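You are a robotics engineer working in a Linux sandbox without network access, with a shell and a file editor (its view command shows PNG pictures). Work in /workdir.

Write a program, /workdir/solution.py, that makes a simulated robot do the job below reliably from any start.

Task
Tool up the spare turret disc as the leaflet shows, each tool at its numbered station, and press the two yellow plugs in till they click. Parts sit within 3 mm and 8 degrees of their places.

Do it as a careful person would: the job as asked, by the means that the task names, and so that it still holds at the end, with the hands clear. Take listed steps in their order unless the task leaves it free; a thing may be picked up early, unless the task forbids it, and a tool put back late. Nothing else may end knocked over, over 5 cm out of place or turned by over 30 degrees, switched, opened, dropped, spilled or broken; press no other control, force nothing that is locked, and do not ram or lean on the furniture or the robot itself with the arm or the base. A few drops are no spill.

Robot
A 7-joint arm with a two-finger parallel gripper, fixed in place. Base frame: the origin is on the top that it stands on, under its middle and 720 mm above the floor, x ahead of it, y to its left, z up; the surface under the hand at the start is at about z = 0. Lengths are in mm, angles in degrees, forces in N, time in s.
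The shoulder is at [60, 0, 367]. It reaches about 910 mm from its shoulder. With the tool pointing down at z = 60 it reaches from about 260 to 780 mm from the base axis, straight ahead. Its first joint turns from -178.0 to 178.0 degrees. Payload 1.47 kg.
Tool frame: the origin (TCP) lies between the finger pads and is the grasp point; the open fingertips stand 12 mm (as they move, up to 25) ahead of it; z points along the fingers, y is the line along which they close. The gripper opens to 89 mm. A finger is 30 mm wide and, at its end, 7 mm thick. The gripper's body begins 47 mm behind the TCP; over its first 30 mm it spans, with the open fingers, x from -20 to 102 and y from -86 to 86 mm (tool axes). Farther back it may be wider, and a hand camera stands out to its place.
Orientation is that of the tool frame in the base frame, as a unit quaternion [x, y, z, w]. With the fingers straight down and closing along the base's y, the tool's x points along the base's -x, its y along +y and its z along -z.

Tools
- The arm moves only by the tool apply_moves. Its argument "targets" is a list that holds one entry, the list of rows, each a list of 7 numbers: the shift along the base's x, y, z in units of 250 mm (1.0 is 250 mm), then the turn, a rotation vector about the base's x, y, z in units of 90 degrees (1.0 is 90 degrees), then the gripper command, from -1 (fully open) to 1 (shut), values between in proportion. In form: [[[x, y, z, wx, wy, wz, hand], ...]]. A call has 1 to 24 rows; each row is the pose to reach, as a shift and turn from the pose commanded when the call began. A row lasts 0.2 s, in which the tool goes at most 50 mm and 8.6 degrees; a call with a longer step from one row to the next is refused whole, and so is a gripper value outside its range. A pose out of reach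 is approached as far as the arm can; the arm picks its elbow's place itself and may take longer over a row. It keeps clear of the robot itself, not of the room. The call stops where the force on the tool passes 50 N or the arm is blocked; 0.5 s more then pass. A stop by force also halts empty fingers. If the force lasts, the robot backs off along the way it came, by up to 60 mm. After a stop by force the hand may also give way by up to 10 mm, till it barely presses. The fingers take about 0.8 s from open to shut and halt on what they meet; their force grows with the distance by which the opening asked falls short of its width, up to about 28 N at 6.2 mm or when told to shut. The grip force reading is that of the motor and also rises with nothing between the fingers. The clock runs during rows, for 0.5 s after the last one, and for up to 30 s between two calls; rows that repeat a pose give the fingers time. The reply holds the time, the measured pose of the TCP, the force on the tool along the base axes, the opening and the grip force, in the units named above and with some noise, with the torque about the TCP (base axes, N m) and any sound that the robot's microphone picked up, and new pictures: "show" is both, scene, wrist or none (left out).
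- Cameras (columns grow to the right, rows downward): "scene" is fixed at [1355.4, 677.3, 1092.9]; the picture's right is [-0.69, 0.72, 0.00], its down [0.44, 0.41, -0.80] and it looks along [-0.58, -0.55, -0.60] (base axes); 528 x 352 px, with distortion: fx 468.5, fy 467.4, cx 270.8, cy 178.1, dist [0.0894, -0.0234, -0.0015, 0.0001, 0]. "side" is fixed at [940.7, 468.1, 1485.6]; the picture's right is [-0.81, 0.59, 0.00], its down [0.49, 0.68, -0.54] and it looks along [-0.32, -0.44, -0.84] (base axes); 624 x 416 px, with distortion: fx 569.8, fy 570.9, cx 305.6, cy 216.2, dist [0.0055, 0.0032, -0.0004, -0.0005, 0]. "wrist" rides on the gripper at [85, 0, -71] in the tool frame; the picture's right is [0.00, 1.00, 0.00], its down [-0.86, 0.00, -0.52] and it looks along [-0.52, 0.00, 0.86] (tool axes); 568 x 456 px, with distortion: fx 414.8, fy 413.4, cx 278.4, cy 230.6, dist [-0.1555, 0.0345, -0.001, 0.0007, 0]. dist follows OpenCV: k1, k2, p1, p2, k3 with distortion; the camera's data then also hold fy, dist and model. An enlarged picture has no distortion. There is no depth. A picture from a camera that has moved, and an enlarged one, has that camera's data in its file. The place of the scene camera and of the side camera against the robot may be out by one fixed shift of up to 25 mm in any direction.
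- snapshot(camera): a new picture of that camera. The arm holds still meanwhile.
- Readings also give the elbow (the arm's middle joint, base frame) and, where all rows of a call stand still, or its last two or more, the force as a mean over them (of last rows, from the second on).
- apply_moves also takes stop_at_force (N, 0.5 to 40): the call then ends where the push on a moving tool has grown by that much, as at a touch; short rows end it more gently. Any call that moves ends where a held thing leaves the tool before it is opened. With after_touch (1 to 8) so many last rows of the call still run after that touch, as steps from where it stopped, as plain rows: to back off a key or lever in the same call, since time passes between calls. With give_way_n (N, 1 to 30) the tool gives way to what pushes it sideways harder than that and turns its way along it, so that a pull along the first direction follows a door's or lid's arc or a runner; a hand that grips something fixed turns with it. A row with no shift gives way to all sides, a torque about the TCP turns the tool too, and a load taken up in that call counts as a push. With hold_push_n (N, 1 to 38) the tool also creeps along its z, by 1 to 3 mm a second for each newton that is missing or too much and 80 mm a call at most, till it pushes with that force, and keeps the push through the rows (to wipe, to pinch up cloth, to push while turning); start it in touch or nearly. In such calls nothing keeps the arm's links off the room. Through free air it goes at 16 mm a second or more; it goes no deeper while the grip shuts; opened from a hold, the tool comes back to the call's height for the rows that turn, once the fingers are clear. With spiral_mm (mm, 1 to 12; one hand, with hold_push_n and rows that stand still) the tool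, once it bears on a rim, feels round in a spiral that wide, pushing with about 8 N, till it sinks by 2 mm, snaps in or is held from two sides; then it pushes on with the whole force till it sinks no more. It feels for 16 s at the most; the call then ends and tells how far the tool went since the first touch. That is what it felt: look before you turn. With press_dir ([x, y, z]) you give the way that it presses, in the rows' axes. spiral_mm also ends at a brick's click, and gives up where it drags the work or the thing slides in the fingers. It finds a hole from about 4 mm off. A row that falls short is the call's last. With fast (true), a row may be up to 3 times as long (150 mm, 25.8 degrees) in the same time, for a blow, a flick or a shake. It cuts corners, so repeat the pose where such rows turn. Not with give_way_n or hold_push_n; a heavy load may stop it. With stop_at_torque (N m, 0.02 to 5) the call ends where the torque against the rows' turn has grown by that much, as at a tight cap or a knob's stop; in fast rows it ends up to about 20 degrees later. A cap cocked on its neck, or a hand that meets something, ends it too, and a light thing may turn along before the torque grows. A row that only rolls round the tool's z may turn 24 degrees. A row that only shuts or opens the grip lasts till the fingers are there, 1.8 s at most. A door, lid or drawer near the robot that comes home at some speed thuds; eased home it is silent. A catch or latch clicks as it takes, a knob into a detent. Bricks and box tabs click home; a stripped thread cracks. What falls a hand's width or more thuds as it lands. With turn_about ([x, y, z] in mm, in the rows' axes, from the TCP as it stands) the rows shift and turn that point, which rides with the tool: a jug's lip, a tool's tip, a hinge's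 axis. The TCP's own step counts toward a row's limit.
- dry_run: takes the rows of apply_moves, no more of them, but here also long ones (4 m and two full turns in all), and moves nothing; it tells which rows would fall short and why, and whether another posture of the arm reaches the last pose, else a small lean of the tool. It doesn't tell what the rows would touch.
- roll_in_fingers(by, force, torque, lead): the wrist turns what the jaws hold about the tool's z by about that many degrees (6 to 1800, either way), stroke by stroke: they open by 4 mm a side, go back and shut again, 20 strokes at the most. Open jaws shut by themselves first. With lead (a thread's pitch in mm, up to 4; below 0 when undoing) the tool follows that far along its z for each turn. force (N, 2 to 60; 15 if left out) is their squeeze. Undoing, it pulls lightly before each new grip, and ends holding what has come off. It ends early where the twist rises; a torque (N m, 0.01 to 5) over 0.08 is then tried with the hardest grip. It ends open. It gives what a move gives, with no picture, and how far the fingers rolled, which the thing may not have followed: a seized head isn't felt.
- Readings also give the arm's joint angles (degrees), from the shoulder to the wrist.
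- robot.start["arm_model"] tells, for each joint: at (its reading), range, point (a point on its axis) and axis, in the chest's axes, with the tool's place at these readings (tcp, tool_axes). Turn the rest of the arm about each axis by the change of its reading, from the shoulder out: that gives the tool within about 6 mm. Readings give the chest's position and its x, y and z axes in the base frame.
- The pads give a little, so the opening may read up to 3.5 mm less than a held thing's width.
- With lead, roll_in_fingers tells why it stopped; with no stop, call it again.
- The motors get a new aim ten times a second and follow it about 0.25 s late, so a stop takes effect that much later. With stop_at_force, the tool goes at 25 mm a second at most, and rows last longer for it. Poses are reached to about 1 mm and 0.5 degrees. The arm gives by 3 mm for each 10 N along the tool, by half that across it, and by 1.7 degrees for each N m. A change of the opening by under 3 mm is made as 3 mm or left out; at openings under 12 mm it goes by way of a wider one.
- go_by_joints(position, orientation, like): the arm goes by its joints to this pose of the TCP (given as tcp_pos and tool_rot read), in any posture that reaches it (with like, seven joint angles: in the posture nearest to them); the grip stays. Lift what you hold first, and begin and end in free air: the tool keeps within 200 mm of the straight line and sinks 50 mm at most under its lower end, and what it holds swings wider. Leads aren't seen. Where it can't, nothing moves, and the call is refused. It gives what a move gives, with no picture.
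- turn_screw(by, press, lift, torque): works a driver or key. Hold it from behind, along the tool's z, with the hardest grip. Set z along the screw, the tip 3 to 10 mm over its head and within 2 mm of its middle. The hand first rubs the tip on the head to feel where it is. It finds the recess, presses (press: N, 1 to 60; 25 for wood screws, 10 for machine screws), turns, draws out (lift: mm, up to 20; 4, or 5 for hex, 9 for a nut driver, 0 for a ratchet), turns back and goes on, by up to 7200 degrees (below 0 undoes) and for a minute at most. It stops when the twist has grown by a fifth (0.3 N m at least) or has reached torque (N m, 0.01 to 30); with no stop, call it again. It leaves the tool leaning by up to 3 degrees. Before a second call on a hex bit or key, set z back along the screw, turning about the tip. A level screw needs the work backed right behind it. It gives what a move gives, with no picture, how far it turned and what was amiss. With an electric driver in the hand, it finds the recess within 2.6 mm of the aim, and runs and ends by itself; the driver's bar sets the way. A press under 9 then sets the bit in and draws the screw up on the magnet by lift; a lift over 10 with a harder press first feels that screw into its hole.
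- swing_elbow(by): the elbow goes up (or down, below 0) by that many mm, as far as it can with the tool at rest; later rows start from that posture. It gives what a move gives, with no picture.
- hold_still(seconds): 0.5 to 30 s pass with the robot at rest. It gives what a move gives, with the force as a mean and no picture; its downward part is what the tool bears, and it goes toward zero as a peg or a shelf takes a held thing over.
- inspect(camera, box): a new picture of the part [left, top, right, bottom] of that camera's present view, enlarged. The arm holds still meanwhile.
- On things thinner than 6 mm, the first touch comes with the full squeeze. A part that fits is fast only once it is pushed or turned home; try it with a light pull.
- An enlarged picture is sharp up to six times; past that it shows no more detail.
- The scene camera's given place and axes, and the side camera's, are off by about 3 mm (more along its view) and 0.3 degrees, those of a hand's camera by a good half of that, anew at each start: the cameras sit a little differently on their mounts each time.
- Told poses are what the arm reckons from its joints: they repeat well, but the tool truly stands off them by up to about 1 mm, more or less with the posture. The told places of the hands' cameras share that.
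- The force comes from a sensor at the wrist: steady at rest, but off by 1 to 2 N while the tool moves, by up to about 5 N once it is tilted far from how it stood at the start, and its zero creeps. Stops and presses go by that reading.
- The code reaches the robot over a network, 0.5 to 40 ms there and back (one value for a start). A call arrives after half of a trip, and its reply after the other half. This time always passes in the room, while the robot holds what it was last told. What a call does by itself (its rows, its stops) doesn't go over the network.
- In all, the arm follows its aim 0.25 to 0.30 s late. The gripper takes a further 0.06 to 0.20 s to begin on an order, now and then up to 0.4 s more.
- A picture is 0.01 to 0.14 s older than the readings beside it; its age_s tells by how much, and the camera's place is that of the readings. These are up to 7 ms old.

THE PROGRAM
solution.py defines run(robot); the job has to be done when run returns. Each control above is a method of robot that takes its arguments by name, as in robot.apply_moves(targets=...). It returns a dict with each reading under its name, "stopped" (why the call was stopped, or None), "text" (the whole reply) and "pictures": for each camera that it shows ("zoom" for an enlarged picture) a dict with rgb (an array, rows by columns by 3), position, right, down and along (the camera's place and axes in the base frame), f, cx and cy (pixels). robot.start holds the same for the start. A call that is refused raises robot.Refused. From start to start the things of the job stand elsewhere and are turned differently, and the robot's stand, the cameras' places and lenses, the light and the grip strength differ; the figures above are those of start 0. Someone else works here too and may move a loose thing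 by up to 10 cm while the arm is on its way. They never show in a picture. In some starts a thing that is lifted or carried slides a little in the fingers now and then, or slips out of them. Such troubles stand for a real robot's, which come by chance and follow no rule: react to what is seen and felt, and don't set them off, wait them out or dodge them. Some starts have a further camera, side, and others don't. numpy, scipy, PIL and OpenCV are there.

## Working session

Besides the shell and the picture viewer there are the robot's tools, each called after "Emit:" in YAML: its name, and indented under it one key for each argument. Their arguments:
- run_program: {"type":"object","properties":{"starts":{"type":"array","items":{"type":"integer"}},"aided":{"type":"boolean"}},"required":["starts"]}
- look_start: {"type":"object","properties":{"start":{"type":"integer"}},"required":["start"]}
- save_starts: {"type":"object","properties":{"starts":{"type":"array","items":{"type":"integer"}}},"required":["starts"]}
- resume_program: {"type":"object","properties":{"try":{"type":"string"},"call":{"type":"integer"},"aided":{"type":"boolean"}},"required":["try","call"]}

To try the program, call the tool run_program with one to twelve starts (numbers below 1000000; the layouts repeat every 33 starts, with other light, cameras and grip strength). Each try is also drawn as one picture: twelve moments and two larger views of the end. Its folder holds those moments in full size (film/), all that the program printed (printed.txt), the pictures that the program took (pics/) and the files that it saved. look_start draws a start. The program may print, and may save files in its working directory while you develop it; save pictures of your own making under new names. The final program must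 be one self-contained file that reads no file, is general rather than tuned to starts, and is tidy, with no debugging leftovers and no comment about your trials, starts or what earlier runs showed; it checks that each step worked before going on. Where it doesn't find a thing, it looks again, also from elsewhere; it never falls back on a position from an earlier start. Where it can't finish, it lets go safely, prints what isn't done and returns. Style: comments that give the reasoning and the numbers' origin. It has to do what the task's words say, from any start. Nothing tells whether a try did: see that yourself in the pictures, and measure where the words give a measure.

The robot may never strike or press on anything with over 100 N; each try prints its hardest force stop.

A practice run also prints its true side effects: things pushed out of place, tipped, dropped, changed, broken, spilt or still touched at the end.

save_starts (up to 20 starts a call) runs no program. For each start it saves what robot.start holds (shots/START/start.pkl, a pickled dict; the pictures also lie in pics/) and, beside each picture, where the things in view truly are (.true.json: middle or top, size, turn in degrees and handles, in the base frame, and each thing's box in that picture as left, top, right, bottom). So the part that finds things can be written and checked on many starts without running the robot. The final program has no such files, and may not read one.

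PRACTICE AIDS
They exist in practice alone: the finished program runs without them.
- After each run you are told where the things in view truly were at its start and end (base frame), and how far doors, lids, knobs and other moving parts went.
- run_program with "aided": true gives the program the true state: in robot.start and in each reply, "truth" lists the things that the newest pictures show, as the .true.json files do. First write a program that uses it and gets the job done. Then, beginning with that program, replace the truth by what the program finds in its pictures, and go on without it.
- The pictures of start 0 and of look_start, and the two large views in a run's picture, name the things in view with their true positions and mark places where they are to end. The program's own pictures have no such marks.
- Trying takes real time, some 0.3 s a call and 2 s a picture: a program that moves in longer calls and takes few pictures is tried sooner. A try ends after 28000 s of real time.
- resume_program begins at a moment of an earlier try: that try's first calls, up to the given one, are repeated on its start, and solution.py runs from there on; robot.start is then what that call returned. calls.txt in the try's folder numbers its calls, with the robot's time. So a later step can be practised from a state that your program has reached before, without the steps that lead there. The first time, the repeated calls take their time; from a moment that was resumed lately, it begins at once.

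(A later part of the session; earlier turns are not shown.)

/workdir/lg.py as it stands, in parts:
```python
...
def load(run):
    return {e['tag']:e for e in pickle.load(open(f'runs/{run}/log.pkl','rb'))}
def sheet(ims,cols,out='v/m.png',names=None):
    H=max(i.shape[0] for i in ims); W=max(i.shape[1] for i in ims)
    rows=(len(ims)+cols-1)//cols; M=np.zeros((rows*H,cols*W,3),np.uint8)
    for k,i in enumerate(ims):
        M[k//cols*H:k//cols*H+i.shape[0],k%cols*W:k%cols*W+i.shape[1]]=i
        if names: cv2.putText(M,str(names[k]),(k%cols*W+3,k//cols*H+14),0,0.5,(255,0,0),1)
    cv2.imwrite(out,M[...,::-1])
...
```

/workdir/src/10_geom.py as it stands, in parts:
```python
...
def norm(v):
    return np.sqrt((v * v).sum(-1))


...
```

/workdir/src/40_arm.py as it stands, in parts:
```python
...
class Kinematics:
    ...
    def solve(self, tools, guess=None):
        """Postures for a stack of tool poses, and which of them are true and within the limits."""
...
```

Emit:
run_program:
  starts: [0,2,3,4,5,13,14,15,21,25,27,51]
  aided: true

```text
start 0: the program ran to its end; ended at 32 s after 30 calls; force stops 0; side effects: none; picture: runs/011_start0/film.png
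truly, at the start (base frame, mm): round tool holder middle [432.0, -191.0, 35.0], turned -13.0 degrees; brass reducing sleeve middle [294.0, -125.0, 19.0], turned 72.0 degrees; spot drill middle [7.0, -286.0, 45.0], turned 180.0 degrees; round tool holder middle [432.0, -53.0, 32.0], turned 12.0 degrees; brass reducing sleeve middle [-109.0, -479.0, 19.0], turned 75.0 degrees; twist drill middle [119.0, -286.0, 66.0], turned 180.0 degrees; round tool holder middle [754.0, -137.0, 32.0], turned 8.0 degrees; brass reducing sleeve middle [-154.0, -392.0, 19.0], turned -99.0 degrees; countersink middle [12.0, -401.0, 44.0], turned 73.0 degrees; round tool holder middle [397.0, -495.0, 32.0], turned -135.0 degrees; brass reducing sleeve middle [235.0, -453.0, 19.0], turned 148.0 degrees; thread tap middle [63.0, -286.0, 56.0], turned 180.0 degrees; square turning holder middle [676.0, -399.0, 33.0], turned -19.0 degrees; square turning holder middle [567.0, -336.0, 33.0], turned 87.0 degrees; yellow blanking plug middle [618.0, -290.0, 39.0], turned 180.0 degrees; yellow blanking plug middle [684.0, -290.0, 39.0], turned 180.0 degrees
truly, at the end (base frame, mm): round tool holder middle [432.0, -191.0, 35.0], turned -13.0 degrees; brass reducing sleeve middle [294.0, -125.0, 19.0], turned 72.0 degrees; spot drill middle [7.0, -286.0, 45.0], turned 180.0 degrees; round tool holder middle [432.0, -53.0, 32.0], turned 12.0 degrees; brass reducing sleeve middle [-109.0, -479.0, 19.0], turned 75.0 degrees; twist drill middle [119.0, -286.0, 66.0], turned 180.0 degrees; round tool holder middle [754.0, -137.0, 32.0], turned 8.0 degrees; brass reducing sleeve middle [-154.0, -392.0, 19.0], turned -99.0 degrees; countersink middle [12.0, -401.0, 44.0], turned 73.0 degrees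; round tool holder middle [397.0, -495.0, 32.0], turned -135.0 degrees; brass reducing sleeve middle [235.0, -453.0, 19.0], turned 148.0 degrees; thread tap middle [63.0, -286.0, 56.0], turned 180.0 degrees; square turning holder middle [676.0, -399.0, 33.0], turned -19.0 degrees; square turning holder middle [567.0, -336.0, 33.0], turned 87.0 degrees; yellow blanking plug middle [618.0, -290.0, 39.0], turned 180.0 degrees; yellow blanking plug middle [684.0, -290.0, 39.0], turned 180.0 degrees

start 2: the program ran to its end; ended at 33 s after 30 calls; force stops 0; side effects: none; picture: runs/011_start2/film.png
truly, at the start (base frame, mm): round tool holder middle [553.0, -141.0, 32.0], turned -27.0 degrees; brass reducing sleeve middle [310.0, -94.0, 19.0], turned -138.0 degrees; spot drill middle [-43.0, -286.0, 45.0], turned 180.0 degrees; round tool holder middle [247.0, -131.0, 32.0], turned -147.0 degrees; brass reducing sleeve middle [144.0, -429.0, 19.0], turned 73.0 degrees; twist drill middle [69.0, -286.0, 66.0], turned 180.0 degrees; round tool holder middle [647.0, -384.0, 32.0], turned -4.0 degrees; brass reducing sleeve middle [-43.0, -214.0, 25.0], turned 180.0 degrees; countersink middle [43.0, -398.0, 44.0], turned 41.0 degrees; round tool holder middle [634.0, -210.0, 38.0], turned 180.0 degrees; brass reducing sleeve middle [47.0, -451.0, 19.0], turned 44.0 degrees; thread tap middle [13.0, -286.0, 56.0], turned 180.0 degrees; square turning holder middle [410.0, -104.0, 35.0], turned -49.0 degrees; square turning holder middle [453.0, -381.0, 18.0], turned 22.0 degrees; yellow blanking plug middle [568.0, -290.0, 39.0], turned 180.0 degrees; yellow blanking plug middle [634.0, -290.0, 39.0], turned 180.0 degrees
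truly, at the end (base frame, mm): round tool holder middle [553.0, -141.0, 32.0], turned -27.0 degrees; brass reducing sleeve middle [310.0, -94.0, 19.0], turned -138.0 degrees; spot drill middle [-43.0, -286.0, 45.0], turned 180.0 degrees; round tool holder middle [247.0, -131.0, 32.0], turned -147.0 degrees; brass reducing sleeve middle [144.0, -429.0, 19.0], turned 73.0 degrees; twist drill middle [69.0, -286.0, 66.0], turned 180.0 degrees; round tool holder middle [647.0, -384.0, 32.0], turned -4.0 degrees; brass reducing sleeve middle [-43.0, -214.0, 25.0], turned 180.0 degrees; countersink middle [43.0, -398.0, 44.0], turned 41.0 degrees; round tool holder middle [634.0, -210.0, 38.0], turned 180.0 degrees; brass reducing sleeve middle [47.0, -451.0, 19.0], turned 44.0 degrees; thread tap middle [13.0, -286.0, 56.0], turned 180.0 degrees; square turning holder middle [410.0, -104.0, 35.0], turned -49.0 degrees; square turning holder middle [453.0, -381.0, 18.0], turned 22.0 degrees; yellow blanking plug middle [568.0, -290.0, 39.0], turned 180.0 degrees; yellow blanking plug middle [634.0, -290.0, 39.0], turned 180.0 degrees

start 3: the program ran to its end; ended at 34 s after 30 calls; force stops 0; side effects: none; picture: runs/011_start3/film.png
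truly, at the start (base frame, mm): round tool holder middle [463.0, -406.0, 32.0], turned 103.0 degrees; brass reducing sleeve middle [-139.0, -377.0, 19.0], turned 30.0 degrees; spot drill middle [-93.0, -286.0, 45.0], turned 180.0 degrees; round tool holder middle [358.0, -448.0, 32.0], turned 156.0 degrees; brass reducing sleeve middle [36.0, -353.0, 19.0], turned -119.0 degrees; twist drill middle [19.0, -286.0, 66.0], turned 180.0 degrees; round tool holder middle [450.0, -67.0, 32.0], turned -163.0 degrees; brass reducing sleeve middle [-253.0, -224.0, 19.0], turned -162.0 degrees; countersink middle [-115.0, -452.0, 44.0], turned -107.0 degrees; round tool holder middle [284.0, -99.0, 32.0], turned -156.0 degrees; brass reducing sleeve middle [-149.0, -214.0, 25.0], turned 180.0 degrees; thread tap middle [-37.0, -286.0, 56.0], turned 180.0 degrees; square turning holder middle [635.0, -110.0, 33.0], turned -23.0 degrees; square turning holder middle [227.0, -124.0, 33.0], turned -90.0 degrees; yellow blanking plug middle [518.0, -290.0, 39.0], turned 180.0 degrees; yellow blanking plug middle [584.0, -290.0, 39.0], turned 180.0 degrees
truly, at the end (base frame, mm): round tool holder middle [463.0, -406.0, 32.0], turned 103.0 degrees; brass reducing sleeve middle [-139.0, -377.0, 19.0], turned 30.0 degrees; spot drill middle [-93.0, -286.0, 45.0], turned 180.0 degrees; round tool holder middle [358.0, -448.0, 32.0], turned 156.0 degrees; brass reducing sleeve middle [36.0, -353.0, 19.0], turned -119.0 degrees; twist drill middle [19.0, -286.0, 66.0], turned 180.0 degrees; round tool holder middle [450.0, -67.0, 32.0], turned -163.0 degrees; brass reducing sleeve middle [-253.0, -224.0, 19.0], turned -162.0 degrees; countersink middle [-115.0, -452.0, 44.0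], turned -107.0 degrees; round tool holder middle [284.0, -99.0, 32.0], turned -156.0 degrees; brass reducing sleeve middle [-149.0, -214.0, 25.0], turned 180.0 degrees; thread tap middle [-37.0, -286.0, 56.0], turned 180.0 degrees; square turning holder middle [635.0, -110.0, 33.0], turned -23.0 degrees; square turning holder middle [227.0, -124.0, 33.0], turned -90.0 degrees; yellow blanking plug middle [518.0, -290.0, 39.0], turned 180.0 degrees; yellow blanking plug middle [584.0, -290.0, 39.0], turned 180.0 degrees

start 4: the program ran to its end; ended at 32 s after 30 calls; force stops 0; side effects: none; picture: runs/011_start4/film.png
truly, at the start (base frame, mm): round tool holder middle [613.0, -83.0, 32.0], turned -121.0 degrees; brass reducing sleeve middle [308.0, -91.0, 19.0], turned -1.0 degrees; spot drill middle [-93.0, -286.0, 45.0], turned 180.0 degrees; round tool holder middle [685.0, -299.0, 32.0], turned -161.0 degrees; brass reducing sleeve middle [-73.0, -332.0, 19.0], turned -61.0 degrees; twist drill middle [19.0, -286.0, 66.0], turned 180.0 degrees; round tool holder middle [479.0, -51.0, 32.0], turned -62.0 degrees; brass reducing sleeve middle [-139.0, -329.0, 19.0], turned -144.0 degrees; countersink middle [-192.0, -397.0, 44.0], turned -175.0 degrees; round tool holder middle [480.0, -10.0, 32.0], turned -65.0 degrees; brass reducing sleeve middle [48.0, -380.0, 19.0], turned -95.0 degrees; thread tap middle [-37.0, -286.0, 56.0], turned 180.0 degrees; square turning holder middle [303.0, -371.0, 41.0], turned 123.0 degrees; square turning holder middle [403.0, -370.0, 33.0], turned -141.0 degrees; yellow blanking plug middle [518.0, -290.0, 39.0], turned 180.0 degrees; yellow blanking plug middle [584.0, -290.0, 39.0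], turned 180.0 degrees
truly, at the end (base frame, mm): round tool holder middle [613.0, -83.0, 32.0], turned -121.0 degrees; brass reducing sleeve middle [308.0, -91.0, 19.0], turned -1.0 degrees; spot drill middle [-93.0, -286.0, 45.0], turned 180.0 degrees; round tool holder middle [685.0, -299.0, 32.0], turned -161.0 degrees; brass reducing sleeve middle [-73.0, -332.0, 19.0], turned -61.0 degrees; twist drill middle [19.0, -286.0, 66.0], turned 180.0 degrees; round tool holder middle [479.0, -51.0, 32.0], turned -62.0 degrees; brass reducing sleeve middle [-139.0, -329.0, 19.0], turned -144.0 degrees; countersink middle [-192.0, -397.0, 44.0], turned -175.0 degrees; round tool holder middle [480.0, -10.0, 32.0], turned -65.0 degrees; brass reducing sleeve middle [48.0, -380.0, 19.0], turned -95.0 degrees; thread tap middle [-37.0, -286.0, 56.0], turned 180.0 degrees; square turning holder middle [303.0, -371.0, 41.0], turned 123.0 degrees; square turning holder middle [403.0, -370.0, 33.0], turned -141.0 degrees; yellow blanking plug middle [518.0, -290.0, 39.0], turned 180.0 degrees; yellow blanking plug middle [584.0, -290.0, 39.0], turned 180.0 degrees

start 5: the program ran to its end; ended at 35 s after 30 calls; force stops 0; side effects: none; picture: runs/011_start5/film.png
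truly, at the start (base frame, mm): round tool holder middle [304.0, 237.0, 32.0], turned 83.0 degrees; brass reducing sleeve middle [306.0, -208.0, 19.0], turned 121.0 degrees; round tool holder middle [732.0, 252.0, 32.0], turned -107.0 degrees; twist drill middle [286.0, -47.0, 66.0], turned -135.0 degrees; round tool holder middle [807.0, 359.0, 32.0], turned 58.0 degrees; countersink middle [168.0, -166.0, 49.0], turned -135.0 degrees; round tool holder middle [566.0, 528.0, 32.0], turned 61.0 degrees; brass reducing sleeve middle [456.0, -117.0, 19.0], turned -104.0 degrees; thread tap middle [247.0, -87.0, 56.0], turned -135.0 degrees; square turning holder middle [411.0, 315.0, 14.0], turned 115.0 degrees; square turning holder middle [676.0, 119.0, 33.0], turned 30.0 degrees; yellow blanking plug middle [642.0, 303.0, 39.0], turned -135.0 degrees; yellow blanking plug middle [689.0, 349.0, 39.0], turned -135.0 degrees; leaflet middle [784.0, -31.0, 133.0], turned -133.0 degrees
truly, at the end (base frame, mm): round tool holder middle [304.0, 237.0, 32.0], turned 83.0 degrees; brass reducing sleeve middle [306.0, -208.0, 19.0], turned 121.0 degrees; round tool holder middle [732.0, 252.0, 32.0], turned -107.0 degrees; twist drill middle [286.0, -47.0, 66.0], turned -135.0 degrees; round tool holder middle [807.0, 359.0, 32.0], turned 58.0 degrees; brass reducing sleeve middle [272.0, -127.0, 19.0], turned 62.0 degrees; countersink middle [168.0, -166.0, 49.0], turned -135.0 degrees; round tool holder middle [566.0, 528.0, 32.0], turned 61.0 degrees; brass reducing sleeve middle [456.0, -117.0, 19.0], turned -104.0 degrees; thread tap middle [247.0, -87.0, 56.0], turned -135.0 degrees; square turning holder middle [411.0, 315.0, 14.0], turned 115.0 degrees;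 square turning holder middle [676.0, 119.0, 33.0], turned 30.0 degrees; yellow blanking plug middle [642.0, 303.0, 39.0], turned -135.0 degrees; yellow blanking plug middle [689.0, 349.0, 39.0], turned -135.0 degrees; leaflet middle [784.0, -31.0, 133.0], turned -133.0 degrees

start 13: the program ran to its end; ended at 32 s after 30 calls; force stops 0; side effects: none; picture: runs/011_start13/film.png
truly, at the start (base frame, mm): round tool holder middle [430.0, -172.0, 20.0], turned 144.0 degrees; brass reducing sleeve middle [-44.0, -327.0, 19.0], turned -18.0 degrees; round tool holder middle [411.0, -378.0, 40.0], turned -111.0 degrees; brass reducing sleeve middle [-130.0, -243.0, 19.0], turned 28.0 degrees; twist drill middle [119.0, -286.0, 66.0], turned 180.0 degrees; round tool holder middle [498.0, -67.0, 32.0], turned -97.0 degrees; brass reducing sleeve middle [29.0, -325.0, 20.0], turned 79.0 degrees; countersink middle [-82.0, -410.0, 44.0], turned -4.0 degrees; round tool holder middle [760.0, -131.0, 32.0], turned -23.0 degrees; brass reducing sleeve middle [165.0, -443.0, 19.0], turned 126.0 degrees; thread tap middle [63.0, -286.0, 56.0], turned 180.0 degrees; square turning holder middle [656.0, -437.0, 33.0], turned -94.0 degrees; square turning holder middle [535.0, -358.0, 33.0], turned 57.0 degrees; yellow blanking plug middle [618.0, -290.0, 39.0], turned 180.0 degrees; yellow blanking plug middle [684.0, -290.0, 39.0], turned 180.0 degrees; leaflet middle [421.0, -604.0, 133.0], turned -176.0 degrees
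truly, at the end (base frame, mm): round tool holder middle [430.0, -172.0, 20.0], turned 144.0 degrees; brass reducing sleeve middle [-44.0, -327.0, 19.0], turned -18.0 degrees; spot drill middle [7.0, -286.0, 45.0], turned 180.0 degrees; round tool holder middle [411.0, -378.0, 40.0], turned -111.0 degrees; brass reducing sleeve middle [-130.0, -243.0, 19.0], turned 28.0 degrees; twist drill middle [119.0, -286.0, 66.0], turned 180.0 degrees; round tool holder middle [498.0, -67.0, 32.0], turned -97.0 degrees; brass reducing sleeve middle [29.0, -325.0, 20.0], turned 79.0 degrees; countersink middle [-82.0, -410.0, 44.0], turned -4.0 degrees; round tool holder middle [760.0, -131.0, 32.0], turned -23.0 degrees; brass reducing sleeve middle [165.0, -443.0, 19.0], turned 126.0 degrees; thread tap middle [63.0, -286.0, 56.0], turned 180.0 degrees; square turning holder middle [656.0, -437.0, 33.0], turned -94.0 degrees; square turning holder middle [535.0, -358.0, 33.0], turned 57.0 degrees; yellow blanking plug middle [618.0, -290.0, 39.0], turned 180.0 degrees; yellow blanking plug middle [684.0, -290.0, 39.0], turned 180.0 degrees

start 14: the program ran to its end; ended at 34 s after 30 calls; force stops 0; side effects: none; picture: runs/011_start14/film.png
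truly, at the start (base frame, mm): round tool holder middle [331.0, 340.0, 32.0], turned -69.0 degrees; brass reducing sleeve middle [298.0, -172.0, 19.0], turned -113.0 degrees; spot drill middle [172.0, -162.0, 45.0], turned -135.0 degrees; round tool holder middle [461.0, 169.0, 36.0], turned -120.0 degrees; brass reducing sleeve middle [247.0, -249.0, 19.0], turned -121.0 degrees; twist drill middle [251.0, -83.0, 66.0], turned -135.0 degrees; round tool holder middle [345.0, 250.0, 32.0], turned 43.0 degrees; brass reducing sleeve middle [177.0, 83.0, 19.0], turned 104.0 degrees; countersink middle [441.0, -98.0, 44.0], turned 41.0 degrees; round tool holder middle [745.0, 358.0, 32.0], turned 121.0 degrees; brass reducing sleeve middle [134.0, -322.0, 19.0], turned 151.0 degrees; thread tap middle [211.0, -122.0, 56.0], turned -135.0 degrees; square turning holder middle [591.0, 30.0, 33.0], turned -127.0 degrees; square turning holder middle [498.0, 436.0, 33.0], turned 143.0 degrees; yellow blanking plug middle [607.0, 267.0, 39.0], turned -135.0 degrees; yellow blanking plug middle [653.0, 314.0, 39.0], turned -135.0 degrees
truly, at the end (base frame, mm): round tool holder middle [331.0, 340.0, 32.0], turned -69.0 degrees; brass reducing sleeve middle [298.0, -172.0, 19.0], turned -113.0 degrees; spot drill middle [172.0, -162.0, 45.0], turned -135.0 degrees; round tool holder middle [461.0, 169.0, 36.0], turned -120.0 degrees; brass reducing sleeve middle [247.0, -249.0, 19.0], turned -121.0 degrees; twist drill middle [251.0, -83.0, 66.0], turned -135.0 degrees; round tool holder middle [345.0, 250.0, 32.0], turned 43.0 degrees; brass reducing sleeve middle [177.0, 83.0, 19.0], turned 104.0 degrees; countersink middle [441.0, -98.0, 44.0], turned 41.0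 degrees; round tool holder middle [745.0, 358.0, 32.0], turned 121.0 degrees; brass reducing sleeve middle [134.0, -322.0, 19.0], turned 151.0 degrees; thread tap middle [211.0, -122.0, 56.0], turned -135.0 degrees; square turning holder middle [591.0, 30.0, 33.0], turned -127.0 degrees; square turning holder middle [498.0, 436.0, 33.0], turned 143.0 degrees; yellow blanking plug middle [607.0, 267.0, 39.0], turned -135.0 degrees; yellow blanking plug middle [653.0, 314.0, 39.0], turned -135.0 degrees

start 15: the program ran to its end; ended at 33 s after 30 calls; force stops 0; side effects: none; picture: runs/011_start15/film.png
truly, at the start (base frame, mm): round tool holder middle [486.0, 373.0, 32.0], turned -36.0 degrees; brass reducing sleeve middle [164.0, 22.0, 19.0], turned -116.0 degrees; spot drill middle [172.0, -233.0, 45.0], turned -135.0 degrees; round tool holder middle [775.0, 285.0, 32.0], turned 60.0 degrees; brass reducing sleeve middle [333.0, -258.0, 19.0], turned 92.0 degrees; twist drill middle [251.0, -153.0, 66.0], turned -135.0 degrees; round tool holder middle [287.0, 196.0, 32.0], turned -115.0 degrees; brass reducing sleeve middle [176.0, -293.0, 19.0], turned -80.0 degrees; countersink middle [298.0, -310.0, 44.0], turned -134.0 degrees; round tool holder middle [779.0, 150.0, 32.0], turned -63.0 degrees; brass reducing sleeve middle [-3.0, -262.0, 19.0], turned -101.0 degrees; thread tap middle [211.0, -193.0, 56.0], turned -135.0 degrees; square turning holder middle [666.0, 97.0, 18.0], turned -129.0 degrees; square turning holder middle [415.0, 264.0, 35.0], turned -90.0 degrees; yellow blanking plug middle [607.0, 197.0, 39.0], turned -135.0 degrees; yellow blanking plug middle [653.0, 243.0, 39.0], turned -135.0 degrees
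truly, at the end (base frame, mm): brass reducing sleeve middle [164.0, 22.0, 19.0], turned -116.0 degrees; spot drill middle [172.0, -233.0, 45.0], turned -135.0 degrees; round tool holder middle [775.0, 285.0, 32.0], turned 60.0 degrees; brass reducing sleeve middle [333.0, -258.0, 19.0], turned 92.0 degrees; twist drill middle [251.0, -153.0, 66.0], turned -135.0 degrees; round tool holder middle [287.0, 196.0, 32.0], turned -115.0 degrees; brass reducing sleeve middle [176.0, -293.0, 19.0], turned -80.0 degrees; countersink middle [298.0, -310.0, 44.0], turned -134.0 degrees; round tool holder middle [779.0, 150.0, 32.0], turned -63.0 degrees; brass reducing sleeve middle [-3.0, -262.0, 19.0], turned -101.0 degrees; thread tap middle [211.0, -193.0, 56.0], turned -135.0 degrees; square turning holder middle [666.0, 97.0, 18.0], turned -129.0 degrees; square turning holder middle [415.0, 264.0, 35.0], turned -90.0 degrees; yellow blanking plug middle [607.0, 197.0, 39.0], turned -135.0 degrees; yellow blanking plug middle [653.0, 243.0, 39.0], turned -135.0 degrees; leaflet middle [691.0, -121.0, 133.0], turned -136.0 degrees

start 21: the program ran to its end; ended at 35 s after 30 calls; force stops 0; side effects: none; picture: runs/011_start21/film.png
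truly, at the start (base frame, mm): round tool holder middle [386.0, -392.0, 32.0], turned 48.0 degrees; brass reducing sleeve middle [254.0, -50.0, 19.0], turned -139.0 degrees; spot drill middle [-43.0, -236.0, 45.0], turned 180.0 degrees; round tool holder middle [436.0, -160.0, 38.0], turned 80.0 degrees; brass reducing sleeve middle [17.0, -278.0, 19.0], turned 30.0 degrees; twist drill middle [69.0, -236.0, 66.0], turned 180.0 degrees; round tool holder middle [423.0, -16.0, 32.0], turned -76.0 degrees; brass reducing sleeve middle [-189.0, -187.0, 19.0], turned -135.0 degrees; countersink middle [92.0, -322.0, 44.0], turned 1.0 degrees; round tool holder middle [458.0, -342.0, 32.0], turned 29.0 degrees; brass reducing sleeve middle [161.0, -54.0, 19.0], turned 116.0 degrees; thread tap middle [13.0, -236.0, 56.0], turned 180.0 degrees; square turning holder middle [616.0, -38.0, 33.0], turned 142.0 degrees; square turning holder middle [474.0, -26.0, 33.0], turned 85.0 degrees; yellow blanking plug middle [568.0, -240.0, 39.0], turned 180.0 degrees; yellow blanking plug middle [634.0, -240.0, 39.0], turned 180.0 degrees
truly, at the end (base frame, mm): round tool holder middle [386.0, -392.0, 32.0], turned 48.0 degrees; brass reducing sleeve middle [254.0, -50.0, 19.0], turned -139.0 degrees; spot drill middle [-43.0, -236.0, 45.0], turned 180.0 degrees; round tool holder middle [436.0, -160.0, 38.0], turned 80.0 degrees; brass reducing sleeve middle [17.0, -278.0, 19.0], turned 30.0 degrees; twist drill middle [69.0, -236.0, 66.0], turned 180.0 degrees; round tool holder middle [423.0, -16.0, 32.0], turned -76.0 degrees; brass reducing sleeve middle [-189.0, -187.0, 19.0], turned -135.0 degrees; countersink middle [92.0, -322.0, 44.0], turned 1.0 degrees; round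 tool holder middle [458.0, -342.0, 32.0], turned 29.0 degrees; brass reducing sleeve middle [161.0, -54.0, 19.0], turned 116.0 degrees; thread tap middle [13.0, -236.0, 56.0], turned 180.0 degrees; square turning holder middle [616.0, -38.0, 33.0], turned 142.0 degrees; square turning holder middle [474.0, -26.0, 33.0], turned 85.0 degrees; yellow blanking plug middle [568.0, -240.0, 39.0], turned 180.0 degrees; yellow blanking plug middle [634.0, -240.0, 39.0], turned 180.0 degrees

start 25: the program ran to its end; ended at 34 s after 30 calls; force stops 0; side effects: none; picture: runs/011_start25/film.png
truly, at the start (base frame, mm): round tool holder middle [561.0, 414.0, 32.0], turned 91.0 degrees; brass reducing sleeve middle [438.0, -67.0, 19.0], turned -148.0 degrees; spot drill middle [207.0, -127.0, 45.0], turned -135.0 degrees; round tool holder middle [740.0, 311.0, 32.0], turned 171.0 degrees; twist drill middle [286.0, -47.0, 66.0], turned -135.0 degrees; round tool holder middle [384.0, 331.0, 32.0], turned -20.0 degrees; brass reducing sleeve middle [301.0, -187.0, 19.0], turned 39.0 degrees; countersink middle [481.0, -133.0, 44.0], turned -1.0 degrees; round tool holder middle [596.0, 564.0, 32.0], turned 158.0 degrees; brass reducing sleeve middle [212.0, -211.0, 12.0], turned -141.0 degrees; thread tap middle [247.0, -87.0, 56.0], turned -135.0 degrees; square turning holder middle [291.0, 168.0, 33.0], turned -83.0 degrees; square turning holder middle [643.0, 185.0, 14.0], turned -30.0 degrees; yellow blanking plug middle [642.0, 303.0, 39.0], turned -135.0 degrees; yellow blanking plug middle [689.0, 349.0, 39.0], turned -135.0 degrees
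truly, at the end (base frame, mm): round tool holder middle [561.0, 414.0, 32.0], turned 91.0 degrees; brass reducing sleeve middle [438.0, -67.0, 19.0], turned -148.0 degrees; spot drill middle [207.0, -127.0, 45.0], turned -135.0 degrees; round tool holder middle [740.0, 311.0, 32.0], turned 171.0 degrees; twist drill middle [286.0, -47.0, 66.0], turned -135.0 degrees; round tool holder middle [384.0, 331.0, 32.0], turned -20.0 degrees; brass reducing sleeve middle [301.0, -187.0, 19.0], turned 39.0 degrees; countersink middle [481.0, -133.0, 44.0], turned -1.0 degrees; round tool holder middle [596.0, 564.0, 32.0], turned 158.0 degrees; brass reducing sleeve middle [212.0, -211.0, 12.0], turned -141.0 degrees; thread tap middle [247.0, -87.0, 56.0], turned -135.0 degrees; square turning holder middle [291.0, 168.0, 33.0], turned -83.0 degrees; square turning holder middle [643.0, 185.0, 14.0], turned -30.0 degrees; yellow blanking plug middle [642.0, 303.0, 39.0], turned -135.0 degrees; yellow blanking plug middle [689.0, 349.0, 39.0], turned -135.0 degrees; leaflet middle [776.0, -48.0, 133.0], turned -133.0 degrees

start 27: the program ran to its end; ended at 33 s after 30 calls; force stops 0; side effects: none; picture: runs/011_start27/film.png
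truly, at the start (base frame, mm): round tool holder middle [647.0, -146.0, 32.0], turned -27.0 degrees; brass reducing sleeve middle [218.0, -352.0, 19.0], turned 7.0 degrees; spot drill middle [57.0, -286.0, 45.0], turned 180.0 degrees; round tool holder middle [521.0, -128.0, 32.0], turned -30.0 degrees; brass reducing sleeve middle [35.0, -330.0, 19.0], turned 171.0 degrees; twist drill middle [169.0, -286.0, 66.0], turned 180.0 degrees; round tool holder middle [841.0, -256.0, 32.0], turned 56.0 degrees; brass reducing sleeve middle [57.0, -214.0, 25.0], turned 180.0 degrees; countersink middle [245.0, -448.0, 44.0], turned 170.0 degrees; round tool holder middle [577.0, -402.0, 32.0], turned -110.0 degrees; brass reducing sleeve middle [260.0, -131.0, 19.0], turned -125.0 degrees; thread tap middle [113.0, -286.0, 56.0], turned 180.0 degrees; square turning holder middle [498.0, -285.0, 38.0], turned -83.0 degrees; square turning holder middle [427.0, -82.0, 33.0], turned 68.0 degrees; yellow blanking plug middle [668.0, -290.0, 39.0], turned 180.0 degrees; yellow blanking plug middle [734.0, -290.0, 39.0], turned 180.0 degrees
truly, at the end (base frame, mm): round tool holder middle [647.0, -146.0, 32.0], turned -27.0 degrees; brass reducing sleeve middle [218.0, -352.0, 19.0], turned 7.0 degrees; spot drill middle [57.0, -286.0, 45.0], turned 180.0 degrees; round tool holder middle [521.0, -128.0, 32.0], turned -30.0 degrees; brass reducing sleeve middle [35.0, -330.0, 19.0], turned 171.0 degrees; twist drill middle [169.0, -286.0, 66.0], turned 180.0 degrees; round tool holder middle [841.0, -256.0, 32.0], turned 56.0 degrees; brass reducing sleeve middle [57.0, -214.0, 25.0], turned 180.0 degrees; countersink middle [245.0, -448.0, 44.0], turned 170.0 degrees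; round tool holder middle [577.0, -402.0, 32.0], turned -110.0 degrees; brass reducing sleeve middle [260.0, -131.0, 19.0], turned -125.0 degrees; thread tap middle [113.0, -286.0, 56.0], turned 180.0 degrees; square turning holder middle [498.0, -285.0, 38.0], turned -83.0 degrees; square turning holder middle [427.0, -82.0, 33.0], turned 68.0 degrees; yellow blanking plug middle [668.0, -290.0, 39.0], turned 180.0 degrees; yellow blanking plug middle [734.0, -290.0, 39.0], turned 180.0 degrees

start 51: the program ran to its end; ended at 34 s after 30 calls; force stops 0; side effects: none; picture: runs/011_start51/film.png
truly, at the start (base frame, mm): round tool holder middle [431.0, -101.0, 20.0], turned -147.0 degrees; brass reducing sleeve middle [377.0, -52.0, 12.0], turned 21.0 degrees; spot drill middle [7.0, -236.0, 45.0], turned 180.0 degrees; round tool holder middle [560.0, -7.0, 32.0], turned 41.0 degrees; brass reducing sleeve middle [7.0, -284.0, 19.0], turned 31.0 degrees; twist drill middle [119.0, -236.0, 66.0], turned 180.0 degrees; round tool holder middle [699.0, -101.0, 32.0], turned -64.0 degrees; brass reducing sleeve middle [96.0, -275.0, 20.0], turned 167.0 degrees; countersink middle [105.0, -337.0, 44.0], turned -144.0 degrees; round tool holder middle [684.0, -160.0, 38.0], turned 180.0 degrees; brass reducing sleeve middle [166.0, -325.0, 12.0], turned 88.0 degrees; thread tap middle [63.0, -236.0, 56.0], turned 180.0 degrees; square turning holder middle [490.0, -359.0, 18.0], turned -34.0 degrees; square turning holder middle [759.0, -250.0, 33.0], turned 139.0 degrees; yellow blanking plug middle [618.0, -240.0, 39.0], turned 180.0 degrees; yellow blanking plug middle [684.0, -240.0, 39.0], turned 180.0 degrees
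truly, at the end (base frame, mm): round tool holder middle [431.0, -101.0, 20.0], turned -147.0 degrees; brass reducing sleeve middle [377.0, -52.0, 12.0], turned 21.0 degrees; spot drill middle [7.0, -236.0, 45.0], turned 180.0 degrees; round tool holder middle [560.0, -7.0, 32.0], turned 41.0 degrees; brass reducing sleeve middle [7.0, -284.0, 19.0], turned 31.0 degrees; twist drill middle [119.0, -236.0, 66.0], turned 180.0 degrees; round tool holder middle [699.0, -101.0, 32.0], turned -64.0 degrees; brass reducing sleeve middle [96.0, -275.0, 20.0], turned 167.0 degrees; countersink middle [105.0, -337.0, 44.0], turned -144.0 degrees; round tool holder middle [684.0, -160.0, 38.0], turned 180.0 degrees; brass reducing sleeve middle [166.0, -325.0, 12.0], turned 88.0 degrees; thread tap middle [63.0, -236.0, 56.0], turned 180.0 degrees; square turning holder middle [490.0, -359.0, 18.0], turned -34.0 degrees; square turning holder middle [759.0, -250.0, 33.0], turned 139.0 degrees; yellow blanking plug middle [618.0, -240.0, 39.0], turned 180.0 degrees; yellow blanking plug middle [684.0, -240.0, 39.0], turned 180.0 degrees
```

```bash
cd /workdir; grep -h -E "refused|False" runs/011_*/out.txt | head; cat runs/011_start5/out.txt | cut -c1-170
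```

```text
s-90_400 [ True] [-90. -38.   0. 124.  -0.  78.  -0.] [-87.0, -37.9, -2.1, 124.5, -1.4, 78.3, 1.4] 4.1 [-0.5 -0.3 -0.4] None 0.033 4.0
s-45_400 [ True] [-45. -38.   0. 124.  -0.  78.  -0.] [-44.2, -37.8, -0.4, 124.5, -0.4, 78.5, 0.5] 5.8 [-0.3  0.4 -0.4] None 0.017 7.1
s0_400 [ True] [ -0. -38.   0. 124.  -0.  78.  -0.] [0.1, -37.9, 0.0, 124.6, 0.0, 78.2, -0.2] 7.5 [ 0.3  0.9 -0.2] None 0.018 9.5
s45_400 [ True] [ 45. -38.   0. 124.  -0.  78.   0.] [46.0, -37.8, -0.8, 124.4, -0.5, 78.4, 0.5] 9.2 [ 0.7 -0.2 -0.2] None 0.045 12.1
s50_600 [ True] [ 50.  -5.   0. 112.  -0.  45.   0.] [46.8, -5.3, 3.1, 112.0, 0.3, 45.3, -0.1] 10.8 [-0.3  0.5  0.5] None 0.02 14.3
s20_600 [ True] [ 20.  -5.   0. 112.  -0.  45.  -0.] [20.5, -5.5, -0.4, 112.1, 0.0, 45.4, -0.1] 12.9 [-0.8  1.3  0.7] None 0.019 17.3
s-10_600 [ True] [-10.  -5.  -0. 112.   0.  45.  -0.] [-6.1, -5.4, -3.8, 112.0, -0.2, 45.5, 0.0] 14.3 [-0.5  0.3 -0. ] None 0.017 19.7
s-40_600 [ True] [-40.  -5.  -0. 112.   0.  45.  -0.] [-36.9, -5.5, -2.8, 112.2, -0.5, 45.2, 0.5] 16.4 [0.8 1.4 0.2] None 0.017 22.4
s-70_600 [ True] [-70.  -5.  -0. 112.   0.  45.  -0.] [-70.9, -5.3, 0.9, 112.1, 0.3, 45.3, -0.2] 18.6 [ 1.   0.2 -0.4] None 0.019 25.6
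s-100_600 [ True] [-100.   -5.    0.  112.   -0.   45.   -0.] [-95.7, -5.3, -3.9, 111.9, -0.8, 45.4, 1.0] 20.7 [ 2.2 -0.5 -0. ] None 0.025 28.4
s-130_600 [ True] [-130.   -5.    0.  112.   -0.   45.    0.] [-125.5, -5.3, -4.3, 111.9, -0.4, 45.5, 0.4] 22.9 [ 0.8 -0.2 -0.2] None 0.02 31.6
s-135_400 [ True] [-135.  -38.    0.  124.   -0.   78.    0.] [-130.8, -37.7, -2.5, 124.2, -2.3, 78.6, 2.2] 25.1 [ 0.1 -0.6  0.5] None 0.043 35.6
disc [408.90962713  86.00459976   0.        ] 45.36034606338723
cal-120 [ True] [ 14. -15.   0. 146.  -0.  49. 120.] [11.9, -15.0, 2.1, 146.1, 0.5, 49.1, 119.5] 28.7 [-0.5  0.2 -0.3] None 0.033 39.0
cal0 [ True] [ 14. -15.   0. 146.  -0.  49.  -0.] [14.9, -15.1, -1.0, 146.3, -0.4, 48.8, 0.1] 31.8 [-0.2 -0.1 -0.4] None 0.042 43.7
cal120 [ True] [  14.  -15.    0.  146.   -0.   49. -120.] [15.7, -15.1, -1.8, 146.2, -0.8, 49.0, -119.2] 34.9 [-0.2 -0.5  0.1] None 0.018 47.1
```

```bash
cd /workdir; python3 -c "
from lg import *
L=load('011_start13')
ks=['s-40_600','s-70_600','s-100_600','s-90_400','s-45_400','s0_400']
sheet([L[k]['pic']['rgb'] for k in ks],3,'v/m.png',ks)
print({t['name']:t for e in L.values() for t in e['truth'] if max(t['size'])>130})"
```

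```text
{'leaflet': {'name': 'leaflet', 'centre': [421.0, -604.0, 133.0], 'size': [420.0, 193.0, 265.0], 'yaw': -176.0, 'tilt': 0, 'foot_top_z': [0.0, 265.0]}}
```

View /workdir/v/m.png

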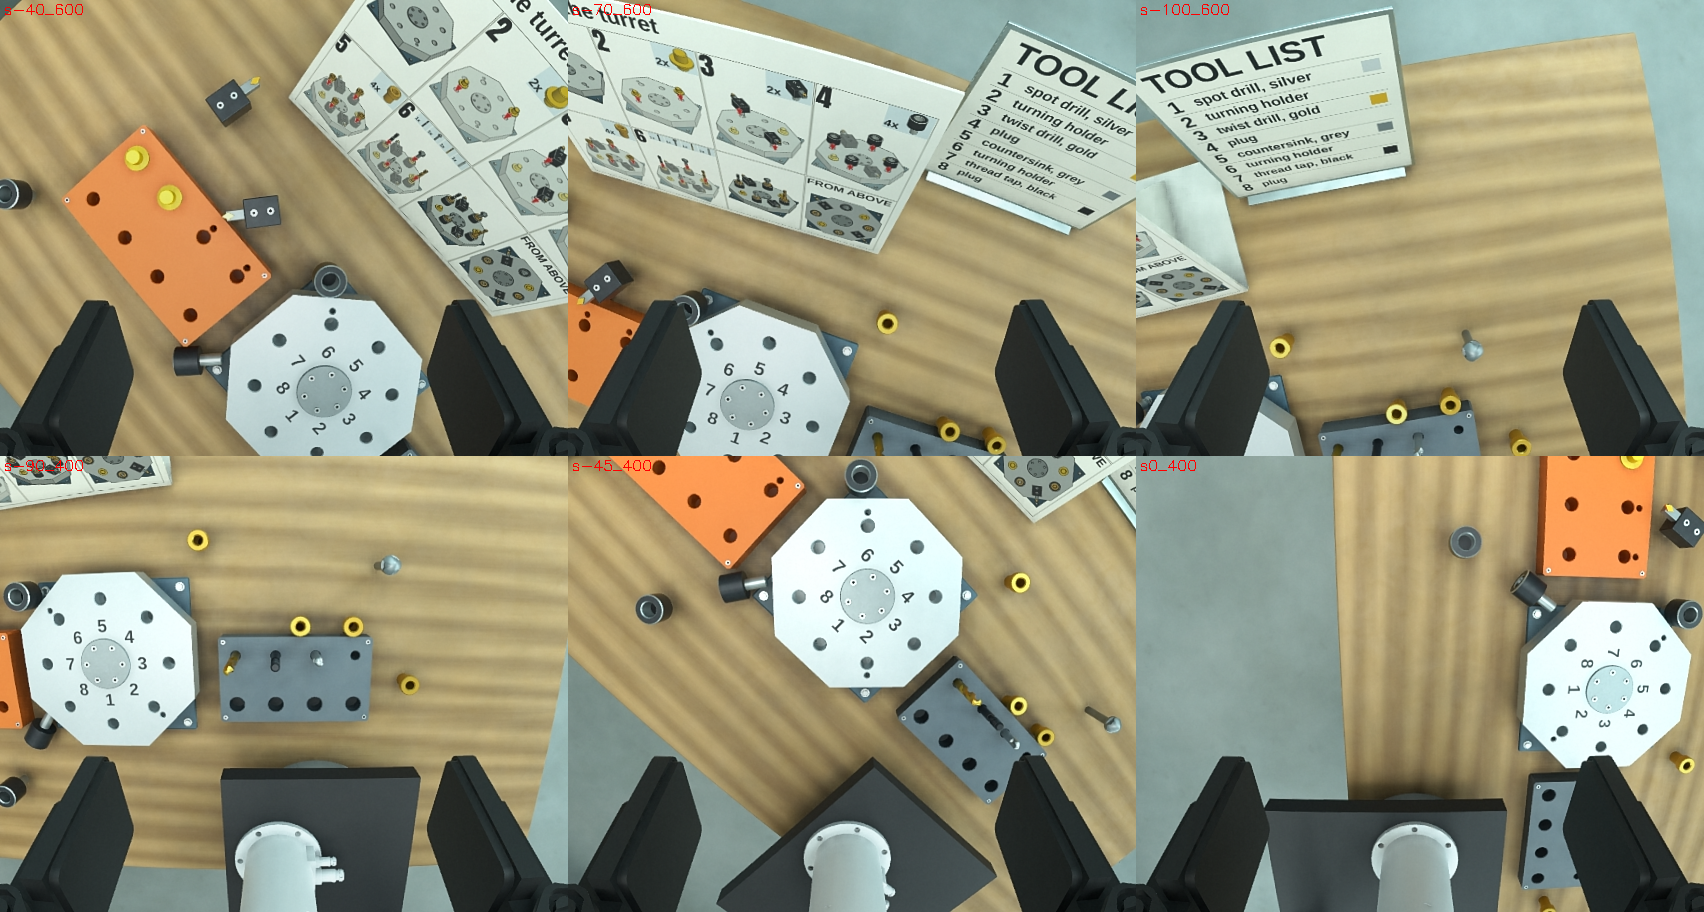

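```bash
cd /workdir; cat > /tmp/t.py <<'E'
import sys; sys.path.insert(0,'/workdir')
from lg import *
L=load('011_start13')
def ray(k,u):
    p=L[k]['pic']; K=np.array([[p['f'],0,p['cx']],[0,p['fy'],p['cy']],[0,0,1]])
    x=cv2.undistortPoints(np.array([[u]],float),K,np.array(p['dist']))[0,0]
    d=x[0]*np.array(p['right'])+x[1]*np.array(p['down'])+np.array(p['along']); return np.array(p['position']),d/np.linalg.norm(d)
def tri(*a):
    A=0;b=0
    for k,u in a:
        o,d=ray(k,u); M=np.eye(3)-np.outer(d,d); A=A+M; b=b+M@o
    return np.linalg.solve(A,b)
def onz(k,u,z):
    o,d=ray(k,u); return o+d*(z-o[2])/d[2]
bl=tri(('s-70_600',(358,172)),('s-100_600',(93,196))); br=tri(('s-70_600',(538,228)),('s-100_600',(277,165)))
print('list bottom',bl,br,np.linalg.norm(bl-br))
print('foot',tri(('s-70_600',(359,179)),('s-100_600',(113,205))),tri(('s-70_600',(502,234)),('s-100_600',(269,175))))
e=(br-bl)/np.linalg.norm(br-bl)
for k,u,b in (('s-70_600',(442,21),bl),('s-100_600',(258,9),br)):
    o,d=ray(k,u); print('top',o+d*((b-o)@e)/(d@e))
print('leaflet br',tri(('s-40_600',(490,315)),('s-70_600',(309,253)),('s-100_600',(112,290)),('s-90_400',(171,29))),'bl',onz('s-40_600',(290,97),0),'tr',onz('s-70_600',(400,84),265))
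print('plate',[onz('s-90_400',u,100).round() for u in((222,777-456),(419,777-456))],[onz('s0_400',u,100).round() for u in((1264-1136,810-456),(1505-1136,810-456))])
print('plate z0',[onz('s-90_400',u,0).round() for u in((222,777-456),(419,777-456))],[onz('s0_400',u,0).round() for u in((1264-1136,810-456),(1505-1136,810-456))])
E
python3 /tmp/t.py
```

```text
list bottom [ 188.31298629 -643.73505598   44.96918219] [ -49.00528792 -647.00441049   72.02688378] 238.87815129667675
foot [ 178.3390889  -635.33418834   10.52990705] [ -37.76245999 -636.40785462   12.31004993]
top [ 227.07542381 -667.38203745  382.09036675]
top [ -66.45657239 -923.02628567 -114.38666128]
leaflet br [ 206.16368085 -518.93098664    4.4145    ] bl [ 621.27327911 -493.38170417    0.        ] tr [ 214.93159305 -677.86868854  265.        ]
plate [array([ 136., -129.,  100.]), array([-134., -126.,  100.])] [array([133., 215., 100.]), array([ 134., -127.,  100.])]
plate z0 [array([151., -75.,   0.]), array([-173.,  -72.,    0.])] [array([ 67., 258.,   0.]), array([  69., -153.,    0.])]
```

```bash
cd /workdir; python3 -c "
from lg import *
ims=[];ns=[]
for r,ks in (('011_start0',['s-70_600','s-100_600','s-130_600']),('011_start5',['s-10_600','s-40_600','s20_600'])):
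    L=load(r); ims+=[L[k]['pic']['rgb'] for k in ks]; ns+=ks
sheet(ims,3,'v/m.png',ns)"
```

```text
(no output)
```

View /workdir/v/m.png

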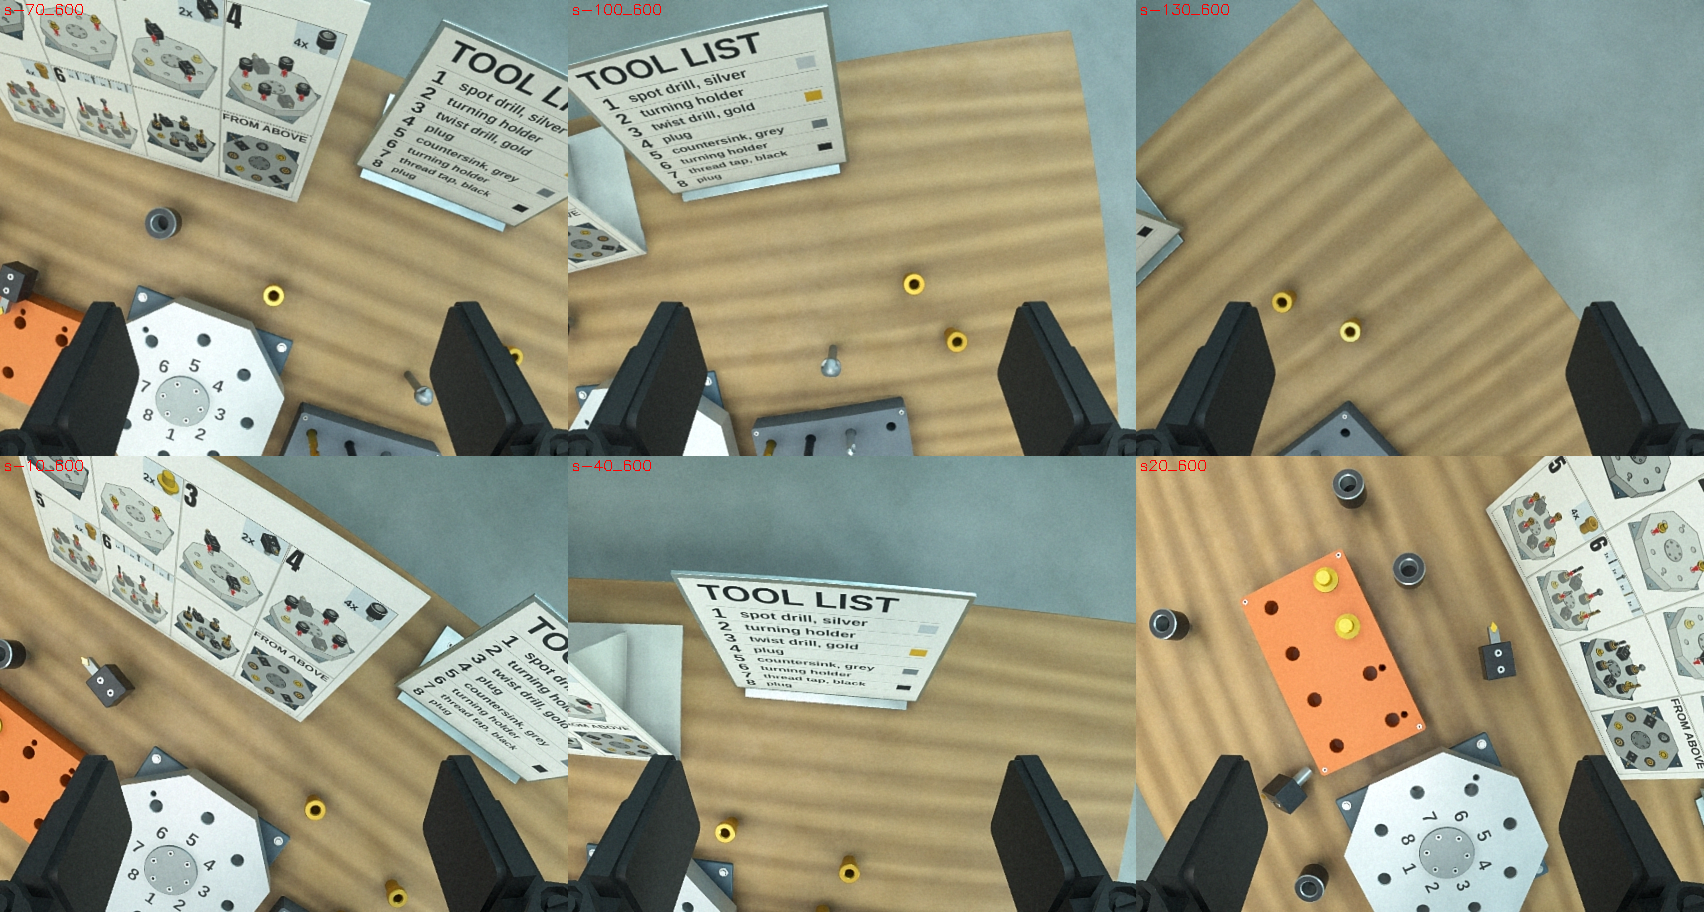

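```bash
cd /workdir; python3 - <<'E'
s=open('/tmp/t.py').read().split("bl=tri")[0].replace('011_start13','011_start5')
exec(s)
D=np.array([409.,86.,0]); R=Rz(45)
f=lambda p:((p-D)@R).round()
tl=tri(('s-10_600',(533,140)),('s-40_600',(103,115))); bl=tri(('s-10_600',(398,234)),('s-40_600',(167,229))); br=tri(('s-10_600',(527,326)),('s-40_600',(353,245)))
print(f(tl),f(bl),f(br),f(onz('s-40_600',(408,139),tl[2])))
print('foot',f(tri(('s-10_600',(399,241)),('s-40_600',(177,242)))),f(tri(('s-10_600',(516,327)),('s-40_600',(339,253)))),f(onz('s-10_600',(447,170),10)))
print('leaf',f(onz('s-10_600',(301,265),0)),f(onz('s-10_600',(430,142),265)),f(onz('s20_600',(351,54),0)),f(onz('s-40_600',(115,170),0)),f(np.array([784,-31,0])))
E
```

```text
[-104. -476.  230.] [-110. -370.   19.] [-359. -373.   -1.] [-353. -478.  230.]
foot [-121. -359.   12.] [-340. -361.    7.] [-119. -478.   10.]
leaf [ -32. -258.    0.] [ -25. -407.  265.] [ 388. -245.    0.] [ -24. -446.    0.] [ 182. -348.    0.]
```

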